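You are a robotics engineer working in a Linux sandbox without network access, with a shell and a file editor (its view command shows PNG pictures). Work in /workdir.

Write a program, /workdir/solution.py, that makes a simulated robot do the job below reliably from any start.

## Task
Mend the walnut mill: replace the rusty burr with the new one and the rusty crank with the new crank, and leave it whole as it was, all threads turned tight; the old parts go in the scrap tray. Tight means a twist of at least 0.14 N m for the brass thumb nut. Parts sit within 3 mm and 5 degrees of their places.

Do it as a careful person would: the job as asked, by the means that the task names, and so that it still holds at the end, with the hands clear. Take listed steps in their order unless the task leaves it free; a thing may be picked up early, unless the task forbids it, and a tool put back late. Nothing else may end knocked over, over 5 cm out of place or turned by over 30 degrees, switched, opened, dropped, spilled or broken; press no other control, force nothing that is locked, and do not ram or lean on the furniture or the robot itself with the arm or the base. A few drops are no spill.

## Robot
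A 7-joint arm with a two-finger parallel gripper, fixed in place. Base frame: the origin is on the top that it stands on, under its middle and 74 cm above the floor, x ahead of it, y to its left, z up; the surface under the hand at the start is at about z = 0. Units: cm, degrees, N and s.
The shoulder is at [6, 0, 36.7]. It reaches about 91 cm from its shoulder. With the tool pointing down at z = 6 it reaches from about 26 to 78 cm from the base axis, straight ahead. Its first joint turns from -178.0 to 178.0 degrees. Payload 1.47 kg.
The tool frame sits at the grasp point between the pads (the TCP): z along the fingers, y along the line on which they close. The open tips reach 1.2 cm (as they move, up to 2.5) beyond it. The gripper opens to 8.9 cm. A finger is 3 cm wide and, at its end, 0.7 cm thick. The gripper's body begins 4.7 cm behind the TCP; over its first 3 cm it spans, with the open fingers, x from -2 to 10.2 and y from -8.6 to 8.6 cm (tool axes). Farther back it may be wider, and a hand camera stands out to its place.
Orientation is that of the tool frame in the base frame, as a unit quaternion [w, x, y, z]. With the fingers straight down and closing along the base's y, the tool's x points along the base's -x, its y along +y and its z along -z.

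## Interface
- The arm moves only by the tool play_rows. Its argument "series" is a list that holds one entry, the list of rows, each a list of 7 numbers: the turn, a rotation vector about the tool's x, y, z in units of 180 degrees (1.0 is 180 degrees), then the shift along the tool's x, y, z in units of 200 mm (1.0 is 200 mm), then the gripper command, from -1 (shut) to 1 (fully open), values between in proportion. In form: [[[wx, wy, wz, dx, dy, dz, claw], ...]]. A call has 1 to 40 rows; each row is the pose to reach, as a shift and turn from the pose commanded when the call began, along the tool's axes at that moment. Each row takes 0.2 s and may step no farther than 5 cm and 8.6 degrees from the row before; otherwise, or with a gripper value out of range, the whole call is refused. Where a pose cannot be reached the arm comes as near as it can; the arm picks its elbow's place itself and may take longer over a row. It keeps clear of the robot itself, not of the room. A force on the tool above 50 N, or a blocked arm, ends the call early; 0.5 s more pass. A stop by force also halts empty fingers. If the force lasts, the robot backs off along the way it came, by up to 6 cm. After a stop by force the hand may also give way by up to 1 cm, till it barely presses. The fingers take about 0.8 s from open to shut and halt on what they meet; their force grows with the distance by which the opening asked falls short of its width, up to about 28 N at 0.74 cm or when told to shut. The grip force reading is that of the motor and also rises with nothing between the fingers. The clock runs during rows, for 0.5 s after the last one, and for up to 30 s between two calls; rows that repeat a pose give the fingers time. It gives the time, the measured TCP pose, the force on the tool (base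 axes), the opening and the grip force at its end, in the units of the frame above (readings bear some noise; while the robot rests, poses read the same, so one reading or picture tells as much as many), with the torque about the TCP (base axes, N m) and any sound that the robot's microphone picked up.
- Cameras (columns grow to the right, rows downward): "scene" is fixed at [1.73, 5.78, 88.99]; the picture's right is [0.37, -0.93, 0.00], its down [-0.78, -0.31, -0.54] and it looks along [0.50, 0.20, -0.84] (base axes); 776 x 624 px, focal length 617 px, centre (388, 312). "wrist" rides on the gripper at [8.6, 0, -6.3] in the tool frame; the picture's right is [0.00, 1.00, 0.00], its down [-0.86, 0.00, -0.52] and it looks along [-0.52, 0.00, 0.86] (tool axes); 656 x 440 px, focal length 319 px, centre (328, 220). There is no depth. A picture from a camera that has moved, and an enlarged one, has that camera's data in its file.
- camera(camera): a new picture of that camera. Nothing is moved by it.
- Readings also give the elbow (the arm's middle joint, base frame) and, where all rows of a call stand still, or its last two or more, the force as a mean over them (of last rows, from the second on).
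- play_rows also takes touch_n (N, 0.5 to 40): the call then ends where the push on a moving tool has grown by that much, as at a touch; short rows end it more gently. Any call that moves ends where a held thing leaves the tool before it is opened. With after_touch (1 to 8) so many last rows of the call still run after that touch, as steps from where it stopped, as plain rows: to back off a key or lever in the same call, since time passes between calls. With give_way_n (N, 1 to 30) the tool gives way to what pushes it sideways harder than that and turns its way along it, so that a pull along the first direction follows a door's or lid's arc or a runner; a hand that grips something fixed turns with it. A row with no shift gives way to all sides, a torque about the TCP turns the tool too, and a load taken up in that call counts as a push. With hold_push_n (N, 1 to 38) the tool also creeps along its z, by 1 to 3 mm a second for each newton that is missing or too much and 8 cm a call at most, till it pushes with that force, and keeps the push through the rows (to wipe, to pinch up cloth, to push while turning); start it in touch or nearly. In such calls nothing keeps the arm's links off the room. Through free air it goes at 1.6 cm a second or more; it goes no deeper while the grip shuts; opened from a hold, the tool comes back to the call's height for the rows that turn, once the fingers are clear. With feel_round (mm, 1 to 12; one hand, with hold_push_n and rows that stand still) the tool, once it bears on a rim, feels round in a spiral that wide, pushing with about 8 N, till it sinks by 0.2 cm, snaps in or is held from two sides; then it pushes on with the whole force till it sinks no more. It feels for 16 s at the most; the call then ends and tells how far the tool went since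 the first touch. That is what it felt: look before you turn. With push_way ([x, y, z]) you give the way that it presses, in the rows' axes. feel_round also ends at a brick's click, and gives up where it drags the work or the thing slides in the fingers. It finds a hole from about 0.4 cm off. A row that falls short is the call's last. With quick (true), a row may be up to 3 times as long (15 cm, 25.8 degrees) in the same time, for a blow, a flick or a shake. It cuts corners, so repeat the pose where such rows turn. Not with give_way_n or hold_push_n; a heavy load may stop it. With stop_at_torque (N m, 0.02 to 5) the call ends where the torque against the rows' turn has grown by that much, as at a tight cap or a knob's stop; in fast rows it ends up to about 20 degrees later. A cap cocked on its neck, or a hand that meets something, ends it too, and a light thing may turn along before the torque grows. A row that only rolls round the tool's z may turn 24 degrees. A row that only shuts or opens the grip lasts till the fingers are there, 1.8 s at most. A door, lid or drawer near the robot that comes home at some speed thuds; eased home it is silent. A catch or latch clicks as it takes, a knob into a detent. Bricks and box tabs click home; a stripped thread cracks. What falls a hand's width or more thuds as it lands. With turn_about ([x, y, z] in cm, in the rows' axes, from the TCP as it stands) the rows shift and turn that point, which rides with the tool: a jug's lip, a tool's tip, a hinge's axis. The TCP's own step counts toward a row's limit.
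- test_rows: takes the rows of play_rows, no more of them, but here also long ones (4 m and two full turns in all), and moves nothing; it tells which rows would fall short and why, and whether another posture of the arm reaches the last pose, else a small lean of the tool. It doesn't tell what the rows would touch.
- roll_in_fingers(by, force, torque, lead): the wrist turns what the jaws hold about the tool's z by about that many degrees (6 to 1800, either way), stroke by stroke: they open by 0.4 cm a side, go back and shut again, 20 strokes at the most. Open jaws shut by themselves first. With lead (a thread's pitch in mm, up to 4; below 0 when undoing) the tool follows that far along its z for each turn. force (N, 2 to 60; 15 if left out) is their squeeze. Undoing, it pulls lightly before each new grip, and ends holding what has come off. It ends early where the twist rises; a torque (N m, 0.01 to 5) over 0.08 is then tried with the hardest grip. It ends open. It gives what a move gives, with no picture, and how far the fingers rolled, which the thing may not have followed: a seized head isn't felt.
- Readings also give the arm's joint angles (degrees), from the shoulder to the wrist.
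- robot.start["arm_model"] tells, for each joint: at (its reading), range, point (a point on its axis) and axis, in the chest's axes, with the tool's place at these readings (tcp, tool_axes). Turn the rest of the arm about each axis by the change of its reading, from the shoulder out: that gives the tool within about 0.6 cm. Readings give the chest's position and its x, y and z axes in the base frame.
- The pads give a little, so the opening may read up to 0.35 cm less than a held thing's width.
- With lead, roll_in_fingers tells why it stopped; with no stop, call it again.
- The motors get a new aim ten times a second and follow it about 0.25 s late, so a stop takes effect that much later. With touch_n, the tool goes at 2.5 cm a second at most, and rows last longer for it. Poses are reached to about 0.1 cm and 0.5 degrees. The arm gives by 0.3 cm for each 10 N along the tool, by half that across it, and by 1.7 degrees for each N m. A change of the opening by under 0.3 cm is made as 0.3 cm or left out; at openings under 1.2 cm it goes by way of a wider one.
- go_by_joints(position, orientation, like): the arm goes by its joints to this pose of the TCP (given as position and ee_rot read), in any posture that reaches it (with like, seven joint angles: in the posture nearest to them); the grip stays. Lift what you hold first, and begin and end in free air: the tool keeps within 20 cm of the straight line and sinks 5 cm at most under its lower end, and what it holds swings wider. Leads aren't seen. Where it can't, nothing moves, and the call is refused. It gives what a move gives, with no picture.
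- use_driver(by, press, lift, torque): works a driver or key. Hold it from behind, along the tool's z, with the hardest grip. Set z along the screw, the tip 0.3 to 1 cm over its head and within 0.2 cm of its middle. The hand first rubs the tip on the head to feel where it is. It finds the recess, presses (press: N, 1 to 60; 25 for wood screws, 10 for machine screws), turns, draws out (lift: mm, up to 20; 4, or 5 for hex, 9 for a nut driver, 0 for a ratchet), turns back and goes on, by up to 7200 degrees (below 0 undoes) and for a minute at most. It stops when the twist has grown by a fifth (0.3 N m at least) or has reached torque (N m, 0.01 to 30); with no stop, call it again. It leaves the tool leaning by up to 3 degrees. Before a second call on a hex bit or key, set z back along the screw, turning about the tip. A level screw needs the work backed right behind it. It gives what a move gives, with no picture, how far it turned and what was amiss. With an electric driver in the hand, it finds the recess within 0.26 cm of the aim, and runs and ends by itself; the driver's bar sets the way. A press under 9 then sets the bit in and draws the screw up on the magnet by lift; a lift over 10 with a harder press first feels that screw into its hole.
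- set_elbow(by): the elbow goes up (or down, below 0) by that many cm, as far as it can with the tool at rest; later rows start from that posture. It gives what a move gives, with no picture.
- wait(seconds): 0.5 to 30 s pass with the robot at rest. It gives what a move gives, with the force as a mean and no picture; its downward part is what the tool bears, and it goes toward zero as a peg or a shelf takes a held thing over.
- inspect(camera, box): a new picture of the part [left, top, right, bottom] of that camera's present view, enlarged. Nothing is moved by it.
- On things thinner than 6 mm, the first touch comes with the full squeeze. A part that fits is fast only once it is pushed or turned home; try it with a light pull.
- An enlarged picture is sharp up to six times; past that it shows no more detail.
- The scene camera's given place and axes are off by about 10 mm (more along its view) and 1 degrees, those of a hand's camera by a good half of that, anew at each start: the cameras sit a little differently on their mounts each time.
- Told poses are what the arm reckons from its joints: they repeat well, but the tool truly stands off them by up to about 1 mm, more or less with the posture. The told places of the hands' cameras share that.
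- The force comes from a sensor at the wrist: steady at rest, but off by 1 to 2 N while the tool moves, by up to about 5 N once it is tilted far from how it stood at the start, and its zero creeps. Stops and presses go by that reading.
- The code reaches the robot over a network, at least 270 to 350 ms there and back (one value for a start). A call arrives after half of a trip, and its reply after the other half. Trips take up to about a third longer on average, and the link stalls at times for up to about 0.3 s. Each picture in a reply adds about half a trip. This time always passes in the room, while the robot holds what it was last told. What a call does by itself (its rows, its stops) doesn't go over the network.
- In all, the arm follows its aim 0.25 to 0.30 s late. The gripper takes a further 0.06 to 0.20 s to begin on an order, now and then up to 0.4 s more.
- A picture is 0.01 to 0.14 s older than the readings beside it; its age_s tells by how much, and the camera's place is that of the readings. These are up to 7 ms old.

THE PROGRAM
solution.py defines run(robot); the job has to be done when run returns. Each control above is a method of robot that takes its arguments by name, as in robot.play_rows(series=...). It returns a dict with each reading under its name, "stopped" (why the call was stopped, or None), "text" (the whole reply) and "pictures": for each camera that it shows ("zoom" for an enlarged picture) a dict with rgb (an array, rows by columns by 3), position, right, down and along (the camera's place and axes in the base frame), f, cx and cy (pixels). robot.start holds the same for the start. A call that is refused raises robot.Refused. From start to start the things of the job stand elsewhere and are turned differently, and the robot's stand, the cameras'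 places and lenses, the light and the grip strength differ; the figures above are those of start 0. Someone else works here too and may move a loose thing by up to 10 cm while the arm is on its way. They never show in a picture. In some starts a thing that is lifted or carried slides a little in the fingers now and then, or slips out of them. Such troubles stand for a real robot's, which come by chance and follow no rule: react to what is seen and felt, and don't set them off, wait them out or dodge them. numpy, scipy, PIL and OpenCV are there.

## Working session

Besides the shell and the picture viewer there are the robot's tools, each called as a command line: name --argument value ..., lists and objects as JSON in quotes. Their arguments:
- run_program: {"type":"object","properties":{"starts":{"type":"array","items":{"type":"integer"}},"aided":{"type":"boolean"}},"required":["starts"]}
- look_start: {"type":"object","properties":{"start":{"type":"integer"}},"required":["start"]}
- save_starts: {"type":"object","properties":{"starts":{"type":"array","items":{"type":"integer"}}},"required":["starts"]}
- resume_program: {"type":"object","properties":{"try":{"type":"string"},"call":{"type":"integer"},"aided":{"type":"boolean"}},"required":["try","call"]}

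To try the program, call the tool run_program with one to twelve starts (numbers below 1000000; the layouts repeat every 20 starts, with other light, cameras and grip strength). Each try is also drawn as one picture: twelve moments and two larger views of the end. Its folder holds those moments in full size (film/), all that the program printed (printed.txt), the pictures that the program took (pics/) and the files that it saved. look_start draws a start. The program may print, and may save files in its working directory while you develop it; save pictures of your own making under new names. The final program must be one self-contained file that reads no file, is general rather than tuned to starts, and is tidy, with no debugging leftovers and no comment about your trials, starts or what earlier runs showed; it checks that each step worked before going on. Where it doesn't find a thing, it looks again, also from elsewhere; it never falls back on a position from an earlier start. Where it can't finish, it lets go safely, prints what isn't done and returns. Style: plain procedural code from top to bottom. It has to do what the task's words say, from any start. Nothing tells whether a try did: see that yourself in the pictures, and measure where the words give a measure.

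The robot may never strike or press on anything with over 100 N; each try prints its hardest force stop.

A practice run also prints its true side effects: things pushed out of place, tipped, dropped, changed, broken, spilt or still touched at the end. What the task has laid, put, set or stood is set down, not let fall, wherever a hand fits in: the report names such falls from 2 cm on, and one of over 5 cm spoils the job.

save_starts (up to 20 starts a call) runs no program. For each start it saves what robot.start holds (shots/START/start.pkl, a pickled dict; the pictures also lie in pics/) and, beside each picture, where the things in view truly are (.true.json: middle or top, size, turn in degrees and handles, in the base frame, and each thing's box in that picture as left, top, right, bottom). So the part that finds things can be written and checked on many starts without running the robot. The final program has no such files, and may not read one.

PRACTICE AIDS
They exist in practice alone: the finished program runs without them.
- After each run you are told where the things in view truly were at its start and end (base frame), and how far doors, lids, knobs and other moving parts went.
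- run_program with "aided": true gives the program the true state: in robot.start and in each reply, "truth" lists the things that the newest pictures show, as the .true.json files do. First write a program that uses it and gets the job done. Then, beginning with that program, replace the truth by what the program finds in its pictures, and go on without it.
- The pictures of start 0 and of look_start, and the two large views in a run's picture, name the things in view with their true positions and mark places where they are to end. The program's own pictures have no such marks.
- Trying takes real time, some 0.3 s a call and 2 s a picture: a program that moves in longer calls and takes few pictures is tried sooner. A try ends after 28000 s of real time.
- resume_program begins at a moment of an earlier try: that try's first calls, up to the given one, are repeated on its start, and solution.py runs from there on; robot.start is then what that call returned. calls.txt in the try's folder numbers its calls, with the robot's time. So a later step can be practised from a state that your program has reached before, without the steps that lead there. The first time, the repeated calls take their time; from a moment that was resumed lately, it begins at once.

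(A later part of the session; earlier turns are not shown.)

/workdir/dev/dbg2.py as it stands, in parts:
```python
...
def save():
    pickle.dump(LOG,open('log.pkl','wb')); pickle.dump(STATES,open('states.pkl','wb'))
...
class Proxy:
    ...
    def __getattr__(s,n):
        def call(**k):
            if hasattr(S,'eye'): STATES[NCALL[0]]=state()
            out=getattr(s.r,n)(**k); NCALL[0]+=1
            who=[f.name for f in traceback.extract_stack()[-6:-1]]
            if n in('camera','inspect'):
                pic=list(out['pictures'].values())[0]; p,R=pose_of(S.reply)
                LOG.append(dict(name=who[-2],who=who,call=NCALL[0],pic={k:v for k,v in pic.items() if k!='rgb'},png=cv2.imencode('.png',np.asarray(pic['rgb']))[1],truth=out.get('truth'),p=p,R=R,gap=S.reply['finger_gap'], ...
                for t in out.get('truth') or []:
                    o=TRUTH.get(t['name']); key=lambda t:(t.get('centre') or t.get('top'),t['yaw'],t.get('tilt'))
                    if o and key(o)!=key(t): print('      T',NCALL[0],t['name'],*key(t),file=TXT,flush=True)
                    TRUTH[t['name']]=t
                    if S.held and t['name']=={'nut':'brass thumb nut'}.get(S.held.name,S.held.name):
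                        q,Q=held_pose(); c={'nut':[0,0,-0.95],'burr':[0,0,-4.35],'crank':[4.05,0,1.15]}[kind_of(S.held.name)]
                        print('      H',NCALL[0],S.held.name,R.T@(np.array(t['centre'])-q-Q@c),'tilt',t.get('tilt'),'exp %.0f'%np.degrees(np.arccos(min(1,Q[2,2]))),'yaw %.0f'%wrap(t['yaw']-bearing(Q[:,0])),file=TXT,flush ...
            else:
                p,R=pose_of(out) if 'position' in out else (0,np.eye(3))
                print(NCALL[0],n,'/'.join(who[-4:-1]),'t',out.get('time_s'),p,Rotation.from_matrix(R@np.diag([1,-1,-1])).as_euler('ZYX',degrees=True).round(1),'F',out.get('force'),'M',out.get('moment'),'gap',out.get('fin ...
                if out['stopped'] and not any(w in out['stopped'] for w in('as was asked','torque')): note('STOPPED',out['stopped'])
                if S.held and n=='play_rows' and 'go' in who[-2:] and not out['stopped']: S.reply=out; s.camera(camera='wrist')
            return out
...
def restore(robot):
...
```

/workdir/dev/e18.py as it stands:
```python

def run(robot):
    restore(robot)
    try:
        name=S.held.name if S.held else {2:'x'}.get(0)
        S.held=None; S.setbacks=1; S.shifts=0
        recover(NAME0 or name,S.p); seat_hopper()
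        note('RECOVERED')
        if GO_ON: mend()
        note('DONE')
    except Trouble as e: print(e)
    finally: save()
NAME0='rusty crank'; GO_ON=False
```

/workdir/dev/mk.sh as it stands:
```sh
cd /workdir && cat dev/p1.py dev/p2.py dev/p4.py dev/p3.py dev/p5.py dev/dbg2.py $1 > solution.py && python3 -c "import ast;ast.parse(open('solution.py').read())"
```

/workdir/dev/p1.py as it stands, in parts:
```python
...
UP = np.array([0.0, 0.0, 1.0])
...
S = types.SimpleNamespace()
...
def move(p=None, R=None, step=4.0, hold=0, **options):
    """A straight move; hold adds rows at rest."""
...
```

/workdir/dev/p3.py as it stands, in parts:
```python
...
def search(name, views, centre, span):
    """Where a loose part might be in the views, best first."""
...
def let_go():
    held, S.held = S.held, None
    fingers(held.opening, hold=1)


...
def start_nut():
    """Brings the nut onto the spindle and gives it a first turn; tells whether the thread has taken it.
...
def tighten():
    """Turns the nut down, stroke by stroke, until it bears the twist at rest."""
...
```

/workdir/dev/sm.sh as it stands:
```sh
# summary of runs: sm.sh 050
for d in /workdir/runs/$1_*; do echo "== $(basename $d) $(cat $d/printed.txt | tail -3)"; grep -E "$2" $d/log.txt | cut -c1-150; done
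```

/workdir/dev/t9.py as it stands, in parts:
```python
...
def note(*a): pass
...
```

resume_program --try "070_start225" --call 101 --aided true

```text
start 225: the program ran to its end; ended at 451 s after 100 calls; force stops 0; side effects: none; picture: runs/072_start225/film.png
truly, at the start (base frame, cm): new burr middle [36.4, 30.1, 4.4], turned -112.0 degrees; enamel hopper middle [50.9, 19.8, 9.8], turned -135.0 degrees; new crank middle [48.0, 1.8, 2.3], turned -109.0 degrees; brass thumb nut middle [50.9, 19.8, 15.3], turned -135.0 degrees; rusty burr middle [50.9, 19.8, 9.9], turned -135.0 degrees; rusty crank middle [48.0, 16.9, 15.5], turned -135.0 degrees; scrap top [68.6, 40.3, 0.4], turned -135.0 degrees
truly, at the end (base frame, cm): new burr middle [36.4, 30.1, 4.4], turned -112.0 degrees; enamel hopper middle [50.9, 19.8, 9.8], turned -135.0 degrees; new crank middle [48.0, 1.8, 2.3], turned -109.0 degrees; brass thumb nut middle [47.7, 37.6, 1.0], turned -112.0 degrees; rusty burr middle [50.9, 19.8, 9.9], turned -133.0 degrees; rusty crank middle [33.3, 6.4, 2.3], turned -148.0 degrees; scrap top [69.0, 40.5, 0.4], turned -136.0 degrees; scrap tray middle [69.0, 40.5, 1.4], turned -136.0 degrees; leaflet middle [74.1, -1.7, 13.3], turned -141.0 degrees
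```

```bash
cd /workdir; sed -i "s/NAME0='rusty crank'/NAME0='nut'/" dev/e18.py; sh dev/mk.sh "dev/state.py dev/e18.py"; sh dev/sm.sh 071 "." | tail -12;  sh dev/sm.sh 072 "." | tail -12
```

```text
== 071_start227 
129 t272 fallen rusty crank [62.49 23.88  6.  ] [63.16 24.19  5.85] tilt 72 0.37
129 t272 fallen rusty crank [62.49 23.88  6.  ] [62.1  24.17  5.51] tilt 112 0.49
129 t272 any grip -2.85 [62.09 23.98 10.88] [ 61.01  23.15  10.88 -19.73   7.29  14.38] 1.60 2.80 [ 0.   -0.   -0.64]
      T 145 rusty crank [39.8, 26.7, 1.6] -81.0 78
154 t346 fallen rusty crank [37.57 23.49  1.44] [40.35 31.05  1.72] tilt 77 0.53
154 t346 any grip 1.63 [39.25 22.35  3.37] [ 40.06  33.91   3.37 -24.55 -14.26 -32.51] 2.35 3.55 [0. 0. 1.]
      T 177 rusty crank [35.4, 13.6, 2.3] -121.0 0
184 t411 fallen rusty crank [34.55 11.99  1.84] [37.51 17.21  1.07] tilt 2 0.54
195 t438 hopper [ 0.04 -0.01 -0.1 ] 1.78 0.63
195 t438 RECOVERED
195 t438 DONE
== 072_start225 
125 t270 fallen rusty crank [59.37 31.38  2.25] [66.07 24.56  1.53] tilt 89 0.54
125 t270 any grip -0.55 [67.18 24.38  3.06] [ 65.86  21.73   3.06 -62.42  -1.82   0.49] 1.10 2.30 [ 0. -1.  0.]
      T 144 rusty crank [33.1, 9.2, 1.3] 150.0 90
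155 t344 fallen rusty crank [31.47 10.69  1.4 ] [37.12  8.32  1.5 ] tilt 87 0.55
155 t344 any grip 1.10 [29.1  10.95  3.41] [  25.56   25.36    3.41 -145.71    8.14   -5.2 ] 2.35 3.55 [ 0.   -0.26  0.97]
      T 181 rusty crank [33.3, 6.4, 2.3] -148.0 0
191 t425 fallen rusty crank [31.94  5.12  2.14] [36.79  8.61  1.11] tilt 2 0.52
201 t450 hopper [ 0.04  0.09 -0.12] 2.02 0.58
201 t450 RECOVERED
201 t450 DONE
```

resume_program --try "070_start231" --call 87 --aided true

```text
start 231: the program ran to its end; ended at 408 s after 109 calls; force stops 0; side effects: none; picture: runs/073_start231/film.png
truly, at the start (base frame, cm): new burr middle [52.6, 11.1, 4.4], turned 114.0 degrees; enamel hopper middle [43.8, 19.8, 9.8], turned -135.0 degrees; new crank middle [22.4, 10.0, 2.3], turned 105.0 degrees; brass thumb nut middle [43.8, 19.8, 15.3], turned -135.0 degrees; rusty burr middle [43.8, 19.8, 9.9], turned -135.0 degrees; rusty crank middle [40.9, 16.9, 15.5], turned -135.0 degrees; scrap top [61.5, 40.3, 0.4], turned -135.0 degrees
truly, at the end (base frame, cm): new burr middle [52.6, 11.1, 4.4], turned 114.0 degrees; enamel hopper middle [43.8, 19.8, 9.8], turned -135.0 degrees; new crank middle [22.4, 10.0, 2.3], turned 105.0 degrees; brass thumb nut middle [35.6, 35.8, 1.0], turned 158.0 degrees; rusty burr middle [43.8, 19.8, 9.9], turned -135.0 degrees; rusty crank middle [40.9, 16.6, 15.1], turned -132.0 degrees; scrap top [61.5, 40.3, 0.4], turned -135.0 degrees; leaflet middle [64.9, -0.4, 13.3], turned -138.0 degrees; scrap tray middle [61.5, 40.3, 1.4], turned -135.0 degrees
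```

```bash
cd /workdir; sh dev/sm.sh 073 "." | tail -22; FIRST=1 python3 dev/rs.py 070_start232:829; cat > dev/e19.py <<'E'

def run(robot):
    restore(robot)
    try:
        note('started', start_nut())
        note('height', tighten()); let_go(); move(S.p+5*UP)
    except Trouble as e: print(e)
    finally: save()
E
sh dev/mk.sh "dev/state.py dev/e19.py"
```

```text
== 073_start231 
116 t232 fallen nut [43.87 19.8  17.  ] [43.87 19.71 13.2 ] tilt 174 0.00
127 t257 fallen nut [20.87 23.3   1.  ] [20.49 23.3  -0.01] tilt 179 0.57
127 t257 any grip -2.99 [20.93 22.57  3.11] [ 27.06  56.51   3.11  66.21  44.05 -19.88] 2.90 4.10 [-0.72  0.64 -0.26]
      T 151 brass thumb nut [35.6, 36.2, 1.5] 139.0 90
160 t327 fallen nut [35.5  36.1   1.68] [35.03 35.5   1.58] tilt 90 0.61
160 t327 any grip 0.55 [34.86 35.37  3.27] [ 45.65  50.79   3.27  -1.25  -2.59 -45.1 ] 2.90 4.10 [0.04 0.5  0.87]
      T 178 brass thumb nut [35.6, 35.8, 1.0] 158.0 0
187 t386 fallen nut [35.15 35.79  1.28] [35.6  35.86  1.94] tilt 3 0.56
195 t408 hopper [ 0.    0.17 -0.11] 1.92 0.55
195 t408 RECOVERED
195 t408 DONE
```

resume_program --try "070_start232" --call 829 --aided true

```text
start 232: the program ran to its end; ended at 1957 s after 80 calls; force stops 0; side effects: wm nut was dropped, not set down; wm crank was dropped, not set down; wm crank old was dropped, not set down; picture: runs/074_start232/film.png
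truly, at the start (base frame, cm): new burr middle [40.7, 1.2, 4.4], turned 120.0 degrees; enamel hopper middle [47.4, 16.3, 9.8], turned -135.0 degrees; new crank middle [30.1, 22.9, 2.3], turned -36.0 degrees; brass thumb nut middle [47.4, 16.3, 15.3], turned -135.0 degrees; rusty burr middle [47.4, 16.3, 9.9], turned -135.0 degrees; rusty crank middle [44.5, 13.3, 15.5], turned -135.0 degrees; scrap top [65.1, 36.8, 0.4], turned -135.0 degrees; scrap tray middle [65.1, 36.8, 1.4], turned -135.0 degrees
truly, at the end (base frame, cm): new burr middle [47.4, 16.3, 9.9], turned 133.0 degrees; enamel hopper middle [47.4, 16.3, 9.8], turned -140.0 degrees; new crank middle [44.2, 13.8, 15.5], turned -143.0 degrees; brass thumb nut middle [47.4, 16.3, 15.3], turned 123.0 degrees; rusty burr middle [60.8, 35.3, 4.8], turned -102.0 degrees; rusty crank middle [66.6, 39.4, 2.7], turned -91.0 degrees; scrap top [65.1, 36.8, 0.4], turned -135.0 degrees; scrap tray middle [65.1, 36.8, 1.4], turned -135.0 degrees; leaflet middle [70.5, -7.2, 13.3], turned -129.0 degrees
```

```bash
cd /workdir; sh dev/sm.sh 074 "." | tail -22
```

```text
== 074_start232 
      H 833 nut [ 0.06  0.07 -0.03] tilt 0 exp 0 yaw -37
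833 t1798 slid nut [0. 0.] 0.92
834 t1801 nut touches (0, 0, 0) [ 0.    0.   -0.07] [0.8, -1.3, 0.7]
837 t1811 pull 0.35 3.73
838 t1812 started True
907 t1954 twist [0.06 0.09 0.1  0.1  0.11 0.13 0.13 0.16 0.15 0.17 0.18 0.2  0.2  0.21 0.22 0.23 0.22 0.25 0.24 0.24 0.31] 16.37
907 t1954 height 16.37
```

```bash
cd /workdir; for r in runs/059_* runs/065_start22[1-6] runs/070_*; do echo "== $r"; awk '/twist/{f=1} f' $r/log.txt | cut -c1-170 | head -14; done 2>/dev/null | head -90
```

```text
== runs/059_start200
389 t822 twist [0.19 0.2  0.2  0.21 0.23 0.21 0.25 0.26 0.23 0.24 0.26 0.45] 16.37
391 t825 STEP crank straight
      T 394 new burr [54.5, 23.3, 9.9] 46.0 0
      T 394 new crank [51.4, 20.7, 15.5] -140.0 2
      T 394 brass thumb nut [54.5, 23.3, 15.3] 15.0 0
394 t829 crank yaw -5.95 0.79
      T 402 new crank [51.7, 20.5, 15.5] -135.0 2
402 t846 crank yaw 1.55 0.71
403 t847 DONE
== runs/059_start204
412 t937 twist [0.24 0.24 0.23 0.25 0.24 0.39] 16.37
414 t940 STEP crank straight
      T 416 new burr [54.5, 23.3, 9.9] 134.0 0
      T 416 new crank [51.3, 20.8, 15.5] -142.0 2
      T 416 brass thumb nut [54.5, 23.3, 15.3] -6.0 0
416 t944 crank yaw -8.65 0.71
      T 424 new burr [54.5, 23.4, 9.9] 132.0 0
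      T 424 new crank [51.6, 20.6, 15.5] -136.0 2
424 t960 crank yaw -1.36 0.54
425 t962 DONE
== runs/059_start217
259 t550 twist [0.18 0.19 0.18 0.21 0.22 0.24 0.25 0.26 0.24 0.25 0.26 0.25 0.55] 16.37
261 t554 STEP crank straight
      T 263 new burr [55.0, -12.0, 9.9] -179.0 0
      T 263 new crank [51.0, -11.6, 15.5] 174.0 2
      T 263 brass thumb nut [55.0, -12.0, 15.3] -23.0 0
263 t557 crank yaw -6.09 0.68
      T 271 new crank [51.0, -12.0, 15.5] -179.0 2
271 t572 crank yaw 1.00 0.71
272 t574 DONE
== runs/065_start221
592 t1204 twist [0.16 0.15 0.18 0.18 0.18 0.19 0.21 0.16 0.16 0.16 0.13 0.05 0.07 0.19 0.2  0.24 0.22 0.24 0.25 0.24 0.25 0.26 0.26 0.33] 16.37
594 t1207 STEP crank straight
      T 596 new burr [43.9, 33.9, 9.9] 43.0 0
      T 596 new crank [40.6, 31.5, 15.5] -143.0 2
      T 596 brass thumb nut [43.8, 33.9, 15.3] 15.0 0
596 t1210 crank yaw -8.42 0.68
      T 604 new burr [43.9, 34.0, 9.9] 43.0 0
      T 604 new crank [40.9, 31.1, 15.5] -135.0 2
604 t1227 crank yaw -0.71 0.68
605 t1229 DONE
== runs/065_start222
409 t868 twist [0.09 0.1  0.11 0.12 0.14 0.14 0.15 0.18 0.18 0.19 0.21 0.2  0.24 0.24 0.24 0.26 0.25 0.24 0.25 0.4 ] 16.37
411 t871 STEP crank straight
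      T 413 new burr [50.9, 26.8, 9.9] -43.0 0
      T 413 new crank [47.9, 24.1, 15.5] -139.0 2
      T 413 brass thumb nut [50.9, 26.9, 15.3] 39.0 0
413 t874 crank yaw -5.99 0.64
      T 421 new burr [50.9, 26.9, 9.9] -44.0 0
      T 421 new crank [48.1, 24.0, 15.5] -135.0 2
421 t891 crank yaw -0.50 0.61
422 t892 DONE
== runs/065_start223
== runs/065_start225
== runs/065_start226
637 t1334 twist [0.16 0.18 0.16 0.18 0.19 0.21 0.22 0.22 0.23 0.26 0.26 0.25 0.25 0.26 0.52] 16.37
639 t1338 STEP crank straight
      T 643 new burr [43.9, 19.8, 9.9] 135.0 0
      T 643 new crank [40.7, 17.2, 15.5] -141.0 2
      T 643 brass thumb nut [43.8, 19.8, 15.3] 48.0 0
643 t1343 crank yaw -6.49 0.75
      T 653 new crank [41.0, 16.9, 15.5] -135.0 2
653 t1361 crank yaw -1.49 0.68
654 t1363 DONE
== runs/070_start223
559 t1226 twist [0.15 0.14 0.15 0.17 0.18 0.17 0.21 0.23 0.21 0.23 0.25 0.22 0.23 0.24 0.28] 16.37
561 t1229 STEP crank straight
      T 563 new burr [17.0, 45.0, 9.9] -180.0 0
      T 563 new crank [16.6, 41.0, 15.5] -96.0 2
      T 563 brass thumb nut [17.0, 45.0, 15.3] 61.0 0
563 t1232 crank yaw -7.35 0.71
      T 571 new burr [17.0, 45.0, 9.9] 180.0 0
      T 571 new crank [17.1, 41.0, 15.5] -90.0 2
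571 t1248 crank yaw 0.74 0.79
571 t1248 DONE
== runs/070_start225
== runs/070_start227
== runs/070_start228
442 t945 twist [0.14 0.14 0.12 0.07 0.05 0.16 0.18 0.15 0.17 0.19 0.2  0.23 0.23 0.25 0.25 0.25 0.22 0.23 0.24 0.3 ] 16.37
444 t948 STEP crank straight
      T 446 new burr [50.0, -7.0, 9.9] 1.0 0
      T 446 new crank [46.0, -6.7, 15.5] 175.0 2
      T 446 brass thumb nut [50.0, -7.0, 15.3] -124.0 0
446 t951 crank yaw -4.64 0.71
      T 454 new crank [45.9, -7.0, 15.5] 180.0 2
454 t967 crank yaw -0.10 0.68
454 t967 DONE
== runs/070_start229
462 t1004 twist [0.1  0.07 0.04 0.03 0.13 0.13 0.14 0.15 0.16 0.18 0.17 0.2  0.22 0.22 0.23 0.23 0.23 0.23 0.24 0.34] 16.37
```

```bash
cd /workdir; python3 - <<'E'
def sub(f,a,b,n=1):
    s=open(f).read(); assert s.count(a)==n,(f,a,s.count(a)); open(f,'w').write(s.replace(a,b))
sub('dev/dbg2.py',"if S.held and n=='play_rows' and 'go' in who[-2:] and not out['stopped']:","if 'truth' in s.start and S.held and n=='play_rows' and 'go' in who[-2:] and not out['stopped']:")
E
cat > dev/final.sh <<'E'
cd /workdir && cat dev/p1.py dev/p2.py dev/p4.py dev/p3.py dev/p5.py | grep -v -E '^\s*(note\(|S\.dbg)' > solution.py && python3 -c "import ast;ast.parse(open('solution.py').read())" && python3 dev/undef.py solution.py
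E
sh dev/final.sh; wc solution.py; awk 'length>130' solution.py | wc -l; sh dev/mk.sh
```

```text
unused local claw in play
unused local kind in match
unused local kernel in match
unused local normal in line
unused local side in square
unused local z in square
unused local count in square
unused local pixels in fit_edges
unused local points in misses
unused local nut in misses
unused local arm in crank_direction
unused local spots in crank_direction
unused local edges in contrast
unused local width in contrast
unused local points in contrast
unused local normals in contrast
unused local v in contrast
unused local side in square_yaw
unused local a in square_yaw
unused local yaw in square_yaw
unused local sift in surface_points
unused local yaw in posts_of
unused local ignore in room_at
unused local spacing in hand_points
unused local points in outside
unused local dx in clues
unused local dy in clues
unused local views in fit_fallen
unused local blur in fit_fallen
unused local body in travel
unused local floor in travel
unused local least in on_bench
unused local spot in all_round
unused local pitches in all_round
unused local face in held_face
unused local opening in best_in_tray
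unused local rise in stroke
unused local p in hang_crank
unused local share in hang_crank
unused local merit in grips_on
unused local gap in finger_tips
unused local share in seat_hopper
unused globals ['run']
S never stored set() never read set()
 1728 11041 80511 solution.py
8
```

run_program --starts '[300,301,302,303,304,305,306,307,308,309]'

```text
start 300: the program ran to its end; ended at 560 s after 267 calls; force stops 0; side effects: none; picture: runs/075_start300/film.png
truly, at the start (base frame, cm): new burr middle [46.4, 11.4, 4.4], turned -16.0 degrees; enamel hopper middle [54.4, 23.3, 9.8], turned -135.0 degrees; new crank middle [26.6, 6.7, 2.3], turned 126.0 degrees; brass thumb nut middle [54.4, 23.3, 15.3], turned -135.0 degrees; rusty burr middle [54.4, 23.3, 9.9], turned -135.0 degrees; rusty crank middle [51.5, 20.4, 15.5], turned -135.0 degrees; scrap top [72.1, 43.8, 0.4], turned -135.0 degrees; leaflet middle [59.8, -1.3, 13.3], turned -130.0 degrees
truly, at the end (base frame, cm): new burr middle [54.5, 23.4, 9.9], turned 46.0 degrees; enamel hopper middle [54.4, 23.3, 9.8], turned -135.0 degrees; new crank middle [51.7, 20.5, 15.5], turned -134.0 degrees; brass thumb nut middle [54.4, 23.3, 15.3], turned 1.0 degrees; rusty burr middle [73.8, 42.0, 4.8], turned -129.0 degrees; rusty crank middle [71.2, 45.8, 2.7], turned 59.0 degrees; scrap top [72.2, 43.9, 0.4], turned -135.0 degrees; leaflet middle [59.8, -1.3, 13.3], turned -130.0 degrees; scrap tray middle [72.2, 43.9, 1.4], turned -135.0 degrees

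start 301: the program ran to its end; ended at 678 s after 321 calls; force stops 0; side effects: none; picture: runs/075_start301/film.png
truly, at the start (base frame, cm): new burr middle [41.1, 18.9, 4.4], turned 86.0 degrees; enamel hopper middle [43.8, 33.9, 9.8], turned -135.0 degrees; new crank middle [28.0, 38.7, 2.3], turned -68.0 degrees; brass thumb nut middle [43.8, 33.9, 15.3], turned -135.0 degrees; rusty burr middle [43.8, 33.9, 9.9], turned -135.0 degrees; rusty crank middle [40.9, 31.0, 15.5], turned -135.0 degrees; scrap top [61.5, 54.4, 0.4], turned -135.0 degrees; leaflet middle [69.0, 19.1, 13.3], turned -136.0 degrees
truly, at the end (base frame, cm): new burr middle [43.9, 33.9, 9.9], turned 136.0 degrees; enamel hopper middle [43.8, 33.9, 9.8], turned -135.0 degrees; new crank middle [41.0, 31.0, 15.5], turned -135.0 degrees; brass thumb nut middle [43.8, 33.9, 15.3], turned 19.0 degrees; rusty burr middle [60.9, 57.7, 4.8], turned -135.0 degrees; rusty crank middle [63.8, 54.0, 2.7], turned 15.0 degrees; leaflet middle [69.0, 19.1, 13.3], turned -136.0 degrees; scrap tray middle [61.6, 54.5, 1.4], turned -135.0 degrees

start 302: the program ran to its end; ended at 662 s after 298 calls; force stops 0; side effects: none; picture: runs/075_start302/film.png
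truly, at the start (base frame, cm): new burr middle [40.0, 4.8, 4.4], turned -51.0 degrees; enamel hopper middle [50.9, 26.9, 9.8], turned -135.0 degrees; new crank middle [28.8, 16.5, 2.3], turned -30.0 degrees; brass thumb nut middle [50.9, 26.9, 15.3], turned -135.0 degrees; rusty burr middle [50.9, 26.9, 9.9], turned -135.0 degrees; rusty crank middle [48.0, 24.0, 15.5], turned -135.0 degrees; scrap top [68.6, 47.4, 0.4], turned -135.0 degrees
truly, at the end (base frame, cm): new burr middle [51.0, 26.9, 9.9], turned -45.0 degrees; enamel hopper middle [50.9, 26.9, 9.8], turned -135.0 degrees; new crank middle [48.1, 23.9, 15.5], turned -133.0 degrees; brass thumb nut middle [50.9, 26.9, 15.3], turned 33.0 degrees; rusty burr middle [70.8, 45.5, 4.8], turned -139.0 degrees; rusty crank middle [67.1, 48.3, 2.7], turned 75.0 degrees; scrap top [68.6, 47.4, 0.4], turned -135.0 degrees; leaflet middle [79.2, 11.0, 13.3], turned -141.0 degrees; scrap tray middle [68.6, 47.4, 1.4], turned -135.0 degrees

start 303: the program ran to its end; ended at 596 s after 288 calls; force stops 0; side effects: none; picture: runs/075_start303/film.png
truly, at the start (base frame, cm): new burr middle [30.5, 23.1, 4.4], turned 180.0 degrees; enamel hopper middle [17.0, 45.0, 9.8], turned -90.0 degrees; new crank middle [8.8, 46.7, 2.3], turned 93.0 degrees; brass thumb nut middle [17.0, 45.0, 15.3], turned -90.0 degrees; rusty burr middle [17.0, 45.0, 9.9], turned -90.0 degrees; rusty crank middle [17.0, 40.9, 15.5], turned -90.0 degrees; scrap top [15.0, 72.0, 0.4], turned -90.0 degrees; leaflet middle [44.5, 54.5, 13.3], turned -107.0 degrees
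truly, at the end (base frame, cm): new burr middle [17.0, 45.1, 9.9], turned 179.0 degrees; enamel hopper middle [17.0, 45.0, 9.8], turned -90.0 degrees; new crank middle [17.1, 41.0, 15.5], turned -90.0 degrees; brass thumb nut middle [17.0, 45.0, 15.3], turned 66.0 degrees; rusty burr middle [16.8, 77.1, 4.8], turned -91.0 degrees; rusty crank middle [12.9, 73.6, 2.7], turned 120.0 degrees; scrap top [15.0, 72.0, 0.4], turned -90.0 degrees; leaflet middle [44.5, 54.5, 13.3], turned -107.0 degrees; scrap tray middle [15.0, 72.0, 1.4], turned -90.0 degrees

start 304: the program ran to its end; ended at 599 s after 276 calls; force stops 0; side effects: none; picture: runs/075_start304/film.png
truly, at the start (base frame, cm): new burr middle [44.7, 6.9, 4.4], turned 135.0 degrees; enamel hopper middle [54.5, 23.3, 9.8], turned -135.0 degrees; new crank middle [54.2, 10.5, 2.3], turned 102.0 degrees; brass thumb nut middle [54.5, 23.3, 15.3], turned -135.0 degrees; rusty burr middle [54.5, 23.3, 9.9], turned -135.0 degrees; rusty crank middle [51.5, 20.4, 15.5], turned -135.0 degrees; scrap top [72.1, 43.8, 0.4], turned -135.0 degrees; leaflet middle [63.8, -7.4, 13.3], turned -137.0 degrees
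truly, at the end (base frame, cm): new burr middle [54.5, 23.3, 9.9], turned 134.0 degrees; enamel hopper middle [54.5, 23.3, 9.8], turned -135.0 degrees; new crank middle [51.6, 20.4, 15.5], turned -134.0 degrees; brass thumb nut middle [54.5, 23.3, 15.3], turned 7.0 degrees; rusty burr middle [70.6, 45.7, 4.8], turned -130.0 degrees; rusty crank middle [74.6, 42.9, 2.7], turned 29.0 degrees; scrap top [72.2, 43.9, 0.4], turned -135.0 degrees; leaflet middle [63.8, -7.4, 13.3], turned -137.0 degrees; scrap tray middle [72.2, 43.9, 1.4], turned -135.0 degrees

start 305: the program ran to its end; ended at 599 s after 290 calls; force stops 0; side effects: none; picture: runs/075_start305/film.png
truly, at the start (base frame, cm): new burr middle [36.4, 30.1, 4.4], turned -112.0 degrees; enamel hopper middle [50.9, 19.8, 9.8], turned -135.0 degrees; new crank middle [48.0, 1.8, 2.3], turned -109.0 degrees; brass thumb nut middle [50.9, 19.8, 15.3], turned -135.0 degrees; rusty burr middle [50.9, 19.8, 9.9], turned -135.0 degrees; rusty crank middle [48.0, 16.9, 15.5], turned -135.0 degrees; scrap top [68.6, 40.3, 0.4], turned -135.0 degrees; leaflet middle [74.1, -1.7, 13.3], turned -141.0 degrees
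truly, at the end (base frame, cm): new burr middle [51.0, 19.8, 9.9], turned -134.0 degrees; enamel hopper middle [50.9, 19.8, 9.8], turned -135.0 degrees; new crank middle [48.1, 16.9, 15.5], turned -135.0 degrees; brass thumb nut middle [50.9, 19.8, 15.3], turned 9.0 degrees; rusty burr middle [70.7, 45.1, 4.8], turned -128.0 degrees; rusty crank middle [71.0, 40.0, 2.7], turned 15.0 degrees; scrap top [68.6, 40.3, 0.4], turned -135.0 degrees; leaflet middle [74.1, -1.7, 13.3], turned -141.0 degrees; scrap tray middle [68.6, 40.3, 1.4], turned -135.0 degrees

start 306: the program ran to its end; ended at 550 s after 268 calls; force stops 0; side effects: none; picture: runs/075_start306/film.png
truly, at the start (base frame, cm): new burr middle [51.1, 12.7, 4.4], turned 113.0 degrees; enamel hopper middle [43.8, 19.8, 9.8], turned -135.0 degrees; new crank middle [30.3, 12.9, 2.3], turned 82.0 degrees; brass thumb nut middle [43.8, 19.8, 15.3], turned -135.0 degrees; rusty burr middle [43.8, 19.8, 9.9], turned -135.0 degrees; rusty crank middle [40.9, 16.9, 15.5], turned -135.0 degrees; scrap top [61.5, 40.3, 0.4], turned -135.0 degrees; leaflet middle [59.8, -4.8, 13.3], turned -137.0 degrees
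truly, at the end (base frame, cm): new burr middle [43.9, 19.8, 9.9], turned -137.0 degrees; enamel hopper middle [43.8, 19.8, 9.8], turned -135.0 degrees; new crank middle [41.0, 16.9, 15.5], turned -135.0 degrees; brass thumb nut middle [43.8, 19.8, 15.3], turned 39.0 degrees; rusty burr middle [60.3, 36.2, 4.8], turned -132.0 degrees; rusty crank middle [60.7, 42.1, 2.7], turned -165.0 degrees; scrap top [61.6, 40.3, 0.4], turned -135.0 degrees; leaflet middle [59.8, -4.8, 13.3], turned -137.0 degrees; scrap tray middle [61.6, 40.3, 1.4], turned -135.0 degrees

start 307: the program ran to its end; ended at 648 s after 315 calls; force stops 0; side effects: none; picture: runs/075_start307/film.png
truly, at the start (base frame, cm): new burr middle [25.7, 19.3, 4.4], turned -32.0 degrees; enamel hopper middle [54.5, 23.3, 9.8], turned -135.0 degrees; new crank middle [60.7, 11.8, 2.3], turned -15.0 degrees; brass thumb nut middle [54.5, 23.3, 15.3], turned -135.0 degrees; rusty burr middle [54.5, 23.3, 9.9], turned -135.0 degrees; rusty crank middle [51.5, 20.4, 15.5], turned -135.0 degrees; scrap top [72.1, 43.8, 0.4], turned -135.0 degrees
truly, at the end (base frame, cm): new burr middle [54.5, 23.3, 9.9], turned -44.0 degrees; enamel hopper middle [54.5, 23.3, 9.8], turned -135.0 degrees; new crank middle [51.6, 20.4, 15.5], turned -135.0 degrees; brass thumb nut middle [54.5, 23.3, 15.3], turned 9.0 degrees; rusty burr middle [73.7, 41.2, 4.8], turned -131.0 degrees; rusty crank middle [70.4, 45.7, 2.7], turned 60.0 degrees; scrap top [72.2, 43.9, 0.4], turned -135.0 degrees; leaflet middle [73.4, -1.2, 13.3], turned -134.0 degrees; scrap tray middle [72.2, 43.9, 1.4], turned -135.0 degrees

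start 308: the program ran to its end; ended at 555 s after 267 calls; force stops 0; side effects: none; picture: runs/075_start308/film.png
truly, at the start (base frame, cm): new burr middle [21.7, -2.9, 4.4], turned -40.0 degrees; enamel hopper middle [50.0, -7.0, 9.8], turned 180.0 degrees; new crank middle [29.4, -5.5, 2.3], turned 80.0 degrees; brass thumb nut middle [50.0, -7.0, 15.3], turned -180.0 degrees; rusty burr middle [50.0, -7.0, 9.9], turned 180.0 degrees; rusty crank middle [45.9, -7.0, 15.5], turned -180.0 degrees; scrap top [77.0, -5.0, 0.4], turned 180.0 degrees
truly, at the end (base frame, cm): new burr middle [50.0, -7.0, 9.9], turned -2.0 degrees; enamel hopper middle [50.0, -7.0, 9.8], turned 180.0 degrees; new crank middle [45.9, -7.0, 15.5], turned 180.0 degrees; brass thumb nut middle [50.0, -7.0, 15.3], turned -23.0 degrees; rusty burr middle [80.0, -7.7, 4.8], turned -171.0 degrees; rusty crank middle [78.5, -3.0, 2.7], turned 30.0 degrees; scrap top [77.0, -5.0, 0.4], turned -180.0 degrees; scrap tray middle [77.0, -5.0, 1.4], turned -180.0 degrees; leaflet middle [41.1, -41.0, 13.3], turned 175.0 degrees

start 309: the program ran to its end; ended at 753 s after 358 calls; force stops 0; side effects: none; picture: runs/075_start309/film.png
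truly, at the start (base frame, cm): new burr middle [43.3, 11.7, 4.4], turned 47.0 degrees; enamel hopper middle [43.8, 26.9, 9.8], turned -135.0 degrees; new crank middle [33.3, 3.4, 2.3], turned -113.0 degrees; brass thumb nut middle [43.8, 26.9, 15.3], turned -135.0 degrees; rusty burr middle [43.8, 26.9, 9.9], turned -135.0 degrees; rusty crank middle [40.9, 24.0, 15.5], turned -135.0 degrees; scrap top [61.5, 47.4, 0.4], turned -135.0 degrees
truly, at the end (base frame, cm): new burr middle [43.9, 26.9, 9.9], turned 46.0 degrees; enamel hopper middle [43.9, 26.9, 9.8], turned -135.0 degrees; new crank middle [41.0, 24.0, 15.5], turned -135.0 degrees; brass thumb nut middle [43.8, 26.9, 15.3], turned 22.0 degrees; rusty burr middle [66.7, 49.6, 4.8], turned -125.0 degrees; rusty crank middle [61.6, 49.9, 2.7], turned 75.0 degrees; scrap top [61.5, 47.4, 0.4], turned -135.0 degrees; leaflet middle [66.2, 10.6, 13.3], turned -138.0 degrees; scrap tray middle [61.5, 47.4, 1.4], turned -135.0 degrees
```

```bash
cd /workdir; sh dev/sm.sh 075 "LOST|twist|STOPPED|EXC|nut touches|fallen|DONE|lowered|tray [0-9]{2,}"
```

```text
== 075_start300 
133 t289 lowered [0. 0. 0.] 0.01 [-0.2, -0.3, -2.4]
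158 t337 lowered [0. 0. 0.] -0.02 [0.0, -0.2, -0.2]
179 t379 nut touches (0, 0, 0) [ 0.    0.   -0.16] [-1.5, -1.8, -0.8]
254 t536 twist [0.14 0.14 0.16 0.17 0.16 0.17 0.12 0.08 0.08 0.05 0.18 0.21 0.21 0.2  0.22 0.23 0.24 0.26 0.24 0.24 0.24 0.24 0.36] 16.37
266 t557 DONE
== 075_start301 
133 t291 lowered [0. 0. 0.] 0.01 [-0.6, 0.8, -1.7]
151 t328 STOPPED stopped in row 1: the held thing left the tool; the commanded pose is now the measured one
151 t329 LOST the new crank slipped out of the fingers
180 t378 fallen new crank [26.57 42.4   1.1 ] [26.6  42.73  1.1 ] tilt 1 0.54
209 t446 lowered [0. 0. 0.] 0.02 [0.0, -0.2, 0.3]
233 t494 nut touches (0, 0, 0) [ 0.    0.   -0.13] [1.0, 1.8, -0.4]
307 t652 twist [0.15 0.17 0.16 0.18 0.19 0.16 0.16 0.13 0.1  0.05 0.06 0.19 0.22 0.24 0.22 0.23 0.25 0.23 0.25 0.23 0.24 0.35] 16.37
320 t676 DONE
== 075_start302 
132 t299 lowered [0. 0. 0.] 0.03 [-0.1, -0.1, -2.3]
157 t350 lowered [0. 0. 0.] 0.02 [0.2, 0.1, -0.1]
188 t406 nut touches (0, 0, 0) [0.   0.   0.09] [-0.2, -0.2, 1.3]
200 t438 nut touches (0.1, 0, 0) [0.  0.  0.1] [-0.4, -0.2, 0.2]
212 t470 nut touches (0, 0.1, 0) [0.   0.   0.09] [-0.2, 0.1, 0.1]
285 t638 twist [0.16 0.15 0.16 0.18 0.22 0.2  0.22 0.23 0.24 0.23 0.24 0.26 0.24 0.26 0.39] 16.28
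297 t660 DONE
== 075_start303 
142 t296 lowered [0. 0. 0.] -0.02 [0.0, 0.3, -2.6]
186 t382 lowered [0. 0. 0.] 0.84 [0.2, 0.2, -0.6]
191 t390 lowered [0.12 0.   0.  ] -0.01 [0.0, 0.5, 0.4]
212 t432 nut touches (0, 0, 0) [ 0.    0.   -0.15] [-0.5, -1.7, 0.3]
275 t571 twist [0.19 0.18 0.21 0.22 0.24 0.25 0.25 0.25 0.25 0.25 0.37] 16.37
287 t593 DONE
== 075_start304 
134 t295 lowered [0. 0. 0.] 0.00 [-0.5, -0.4, -1.7]
169 t375 lowered [0. 0. 0.] -0.01 [-0.2, -0.1, 0.5]
192 t421 nut touches (0, 0, 0) [ 0.    0.   -0.05] [-0.7, -0.4, 0.5]
263 t574 twist [0.09 0.09 0.12 0.12 0.15 0.15 0.15 0.18 0.18 0.2  0.21 0.21 0.23 0.25 0.26 0.25 0.24 0.26 0.32] 16.37
275 t597 DONE
== 075_start305 
137 t299 lowered [0. 0. 0.] -0.02 [0.0, -0.3, -2.3]
161 t348 lowered [0. 0. 0.] 0.90 [0.6, 0.0, 0.4]
165 t353 lowered [ 0.09 -0.08  0.  ] 0.89 [0.7, 0.0, 0.3]
169 t359 lowered [-0.09  0.08  0.  ] 0.88 [0.4, -0.3, 0.5]
173 t364 lowered [ 0.18 -0.16  0.  ] 0.89 [0.4, 0.0, 0.5]
177 t370 lowered [-0.18  0.16  0.  ] 0.90 [0.1, -0.3, 0.4]
181 t375 lowered [0.08 0.09 0.  ] 0.88 [-0.1, -0.1, 0.6]
186 t383 lowered [-0.08 -0.09  0.  ] -0.01 [0.2, 0.1, 0.2]
209 t429 nut touches (0, 0, 0) [ 0.    0.   -0.06] [-1.0, -1.4, 0.3]
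276 t574 twist [0.16 0.18 0.16 0.17 0.21 0.19 0.22 0.22 0.23 0.25 0.24 0.24 0.26 0.24 0.37] 16.37
289 t597 DONE
== 075_start306 
132 t278 lowered [0. 0. 0.] 0.83 [0.0, 0.6, -3.1]
153 t326 lowered [0. 0. 0.] 0.89 [-0.4, 0.5, 0.1]
158 t334 lowered [-0.08  0.09  0.  ] -0.01 [-0.6, 0.3, -0.2]
181 t378 nut touches (0, 0, 0) [ 0.    0.   -0.06] [-1.0, -0.7, -0.7]
251 t522 twist [0.1  0.1  0.13 0.14 0.15 0.14 0.18 0.18 0.17 0.2  0.22 0.23 0.24 0.23 0.24 0.24 0.25 0.33] 16.37
267 t548 DONE
== 075_start307 
132 t276 lowered [0. 0. 0.] 9.43 [0.1, 0.1, -2.9]
138 t290 lowered [0.12 0.08 0.  ] -0.03 [-2.6, -0.6, -1.2]
188 t401 lowered [0. 0. 0.] 0.85 [0.2, 0.4, 0.5]
192 t406 lowered [-0.09  0.08  0.  ] 0.82 [0.0, 0.3, -0.6]
196 t412 lowered [ 0.09 -0.08  0.  ] 0.85 [0.3, 0.1, 0.4]
200 t417 lowered [-0.17  0.17  0.  ] 0.87 [0.3, 0.3, 0.3]
204 t422 lowered [ 0.17 -0.17  0.  ] 0.85 [0.4, 0.4, 0.2]
209 t430 lowered [-0.08 -0.09  0.  ] -0.04 [0.0, 0.5, 0.6]
230 t473 nut touches (0, 0, 0) [ 0.    0.   -0.06] [-0.1, 0.3, 0.5]
302 t624 twist [0.08 0.1  0.13 0.13 0.15 0.16 0.15 0.16 0.2  0.2  0.2  0.22 0.23 0.23 0.26 0.25 0.25 0.25 0.24 0.33] 16.37
314 t645 DONE
== 075_start308 
139 t291 lowered [0. 0. 0.] -0.01 [-0.4, -0.9, -3.0]
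161 t340 lowered [0. 0. 0.] -0.04 [0.6, -0.3, -0.4]
185 t388 nut touches (0, 0, 0) [ 0.    0.   -0.07] [0.2, -0.4, -0.1]
251 t528 twist [0.16 0.16 0.19 0.2  0.21 0.23 0.24 0.21 0.23 0.23 0.24 0.25 0.25 0.35] 16.37
266 t553 DONE
== 075_start309 
80 t169 STOPPED stopped in row 4: the held thing left the tool; the commanded pose is now the measured one
80 t170 LOST the nut slipped out of the fingers
113 t228 fallen nut [43.79 26.82 17.  ] [43.81 26.84 16.98] tilt 2 0.55
197 t437 lowered [0. 0. 0.] -0.02 [1.0, -0.1, -2.3]
225 t491 lowered [0. 0. 0.] 0.97 [1.2, -0.5, 0.5]
229 t497 lowered [ 0.09 -0.08  0.  ] 0.95 [0.9, -0.3, 0.1]
233 t502 lowered [-0.09  0.08  0.  ] 0.96 [1.1, -0.8, 0.4]
237 t507 lowered [ 0.18 -0.16  0.  ] 0.96 [1.1, -0.6, 0.1]
241 t512 lowered [-0.18  0.16  0.  ] 0.96 [0.9, -0.5, 0.2]
245 t517 lowered [0.08 0.09 0.  ] 0.95 [0.9, -0.7, 0.1]
250 t525 lowered [-0.08 -0.09  0.  ] 0.05 [0.9, -0.7, 0.1]
278 t578 nut touches (0, 0, 0) [ 0.    0.   -0.07] [0.7, -0.6, 0.0]
344 t727 twist [0.17 0.16 0.19 0.2  0.2  0.22 0.22 0.24 0.24 0.27 0.25 0.24 0.25 0.38] 16.37
357 t751 DONE
```

View /workdir/runs/075_start309/film.png

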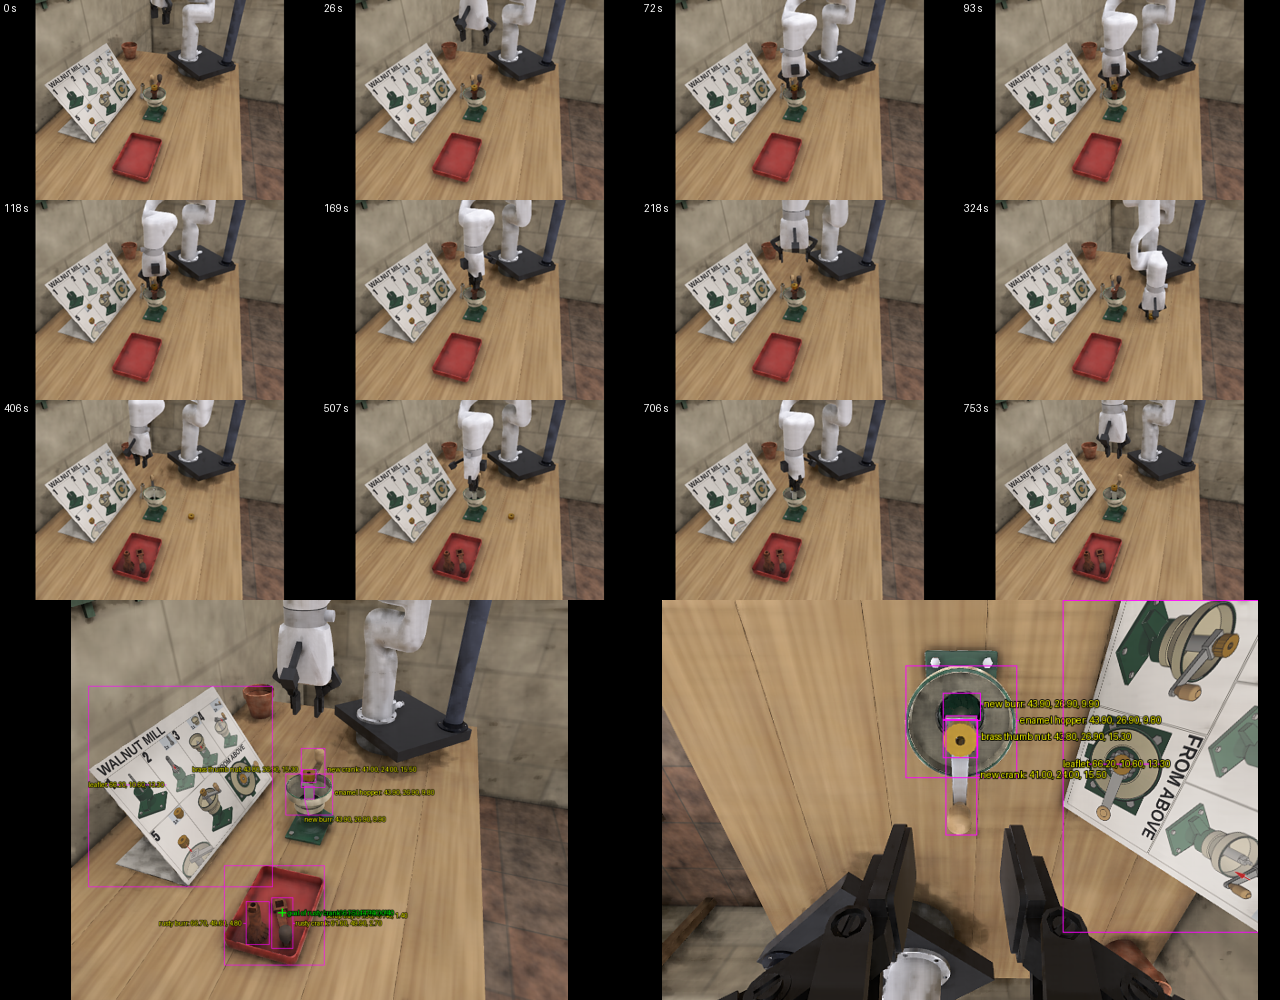

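```bash
cd /workdir; cat > dev/t15.py <<'E'
import glob,re,numpy as np,pickle
from scipy.spatial.transform import Rotation
np.set_printoptions(precision=2,suppress=True,linewidth=200)
for d in sorted(glob.glob('/workdir/runs/0[4-9]*_*')):
    try: L=open(d+'/log.txt').read().split('\n')
    except: continue
    sv=[l for l in L if ' survey ' in l]
    if not sv: continue
    yaw=float(re.search(r"\]\), (\S+?)\)",sv[0])[1])
    step=None; tries=[]; H=None; seat=None
    M={int(l.split()[0]):l for l in open(d+'/moves.txt') if l.split()[0].isdigit()}
    for l in L:
        if 'STEP' in l: step=l.split('STEP ')[1]
        if 'burr seated' in l: seat=l.split('burr seated ')[1]
        if l.strip().startswith('H') and 'new crank' in l: H=re.search(r'\[.*?\]',l)[0]
        if 'lowered' in l and step=='new crank':
            m=re.search(r'\[(.*?)\] (\S+)',l); o=np.array(m[1].split(),float); c,s=np.cos(np.radians(yaw)),np.sin(np.radians(yaw))
            hy=float(re.findall(r'\[([^\]]*)\]',M[int(l.split()[0])])[1].split()[0])
            tries.append(1)
            if float(m[2])<0.3:
                so=np.array(re.search(r'\[(.*?)\]',seat)[1].split(),float) if seat else np.zeros(3)
                print(d[-12:],'n',len(tries),'off(arm,left)',np.array([c*o[0]+s*o[1],-s*o[0]+c*o[1]]),'hand',round((hy-yaw+180)%360-180),'seat',np.array([c*so[0]+s*so[1],-s*so[0]+c*so[1],so[2]]),seat.split(']')[1] if seat else '','H',H); tries=[]
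E
python3 dev/t15.py
```

```text
059_start200 n 1 off(arm,left) [-0.  0.] hand 92 seat [0.01 0.04 0.01]  2.13 0.78 H [-0.11 -0.03 -0.01]
059_start204 n 2 off(arm,left) [ 0.01 -0.12] hand -89 seat [-0.03  0.04  0.07]  1.05 0.87 H [0.01 0.01 0.01]
059_start217 n 2 off(arm,left) [-0.   -0.12] hand -88 seat [-0.02  0.03  0.04]  1.70 0.88 H [-0.14  0.04  0.01]
065_start221 n 18 off(arm,left) [ 0.12 -0.01] hand 90 seat [-0.02  0.01  0.04]  -0.11 0.81 H [ 0.   -0.03  0.02]
065_start222 n 2 off(arm,left) [-0.01  0.12] hand 94 seat [ 0.04 -0.03  0.01]  3.95 0.89 H [-0.08  0.01 -0.02]
065_start225 n 1 off(arm,left) [-0.  0.] hand 93 seat [ 0.02 -0.02 -0.  ]  2.58 0.89 H [0.15 0.03 0.05]
065_start226 n 12 off(arm,left) [-0.  0.] hand -88 seat [ 0.   -0.04  0.03]  1.65 0.88 H [-0.09  0.08 -0.03]
065_start227 n 3 off(arm,left) [-0.01  0.12] hand -88 seat [ 0.01 -0.04  0.05]  1.58 0.84 H [-0.  0.  0.]
070_start223 n 1 off(arm,left) [0. 0.] hand 91 seat [-0.08  0.01  0.  ]  1.74 0.84 H [ 0.02 -0.05 -0.04]
070_start228 n 2 off(arm,left) [ 0.01 -0.12] hand -88 seat [-0.04  0.06  0.04]  1.97 0.81 H [-0.08 -0.07  0.04]
070_start229 n 1 off(arm,left) [-0.  0.] hand 91 seat [ 0.01 -0.05  0.06]  0.26 0.85 H [-0.06  0.03 -0.01]
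070_start230 n 7 off(arm,left) [0.12 0.01] hand 92 seat [-0.06  0.02  0.04]  1.79 0.86 H [-0.08  0.03 -0.  ]
070_start230 n 43 off(arm,left) [0.11 0.18] hand 92 seat [-0.06  0.02  0.04]  1.79 0.86 H [-0.11  0.05  0.01]
070_start232 n 1 off(arm,left) [-0.  0.] hand -91 seat [-0.06 -0.02  0.06]  -0.41 0.86 H [0.01 0.02 0.01]
070_start232 n 1 off(arm,left) [-0.  0.] hand -91 seat [-0.06 -0.02  0.06]  -0.41 0.86 H [-0.01 -0.    0.19]
075_start300 n 1 off(arm,left) [-0.  0.] hand -88 seat [-0.05 -0.01  0.  ]  2.08 0.87 H None
075_start301 n 1 off(arm,left) [-0.  0.] hand 92 seat [-0.01  0.05  0.04]  2.40 0.93 H None
075_start302 n 1 off(arm,left) [-0.  0.] hand 90 seat [-0.11  0.01  0.16]  0.45 0.84 H None
075_start303 n 2 off(arm,left) [0.   0.12] hand 91 seat [-0.05  0.    0.03]  0.66 0.85 H None
075_start304 n 1 off(arm,left) [-0.  0.] hand -90 seat [-0.06 -0.01  0.06]  0.22 0.77 H None
075_start305 n 7 off(arm,left) [0.12 0.01] hand 92 seat [-0.07  0.    0.07]  2.38 0.91 H None
075_start306 n 2 off(arm,left) [-0.01 -0.12] hand -91 seat [ 0.01 -0.01  0.06]  -0.49 0.84 H None
075_start307 n 6 off(arm,left) [0.12 0.01] hand -90 seat [-0.01  0.    0.09]  0.67 0.89 H None
075_start308 n 1 off(arm,left) [ 0. -0.] hand -90 seat [-0.06 -0.01  0.03]  0.06 0.87 H None
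075_start309 n 7 off(arm,left) [0.12 0.01] hand 92 seat [-0.07 -0.01  0.05]  2.15 0.87 H None
```

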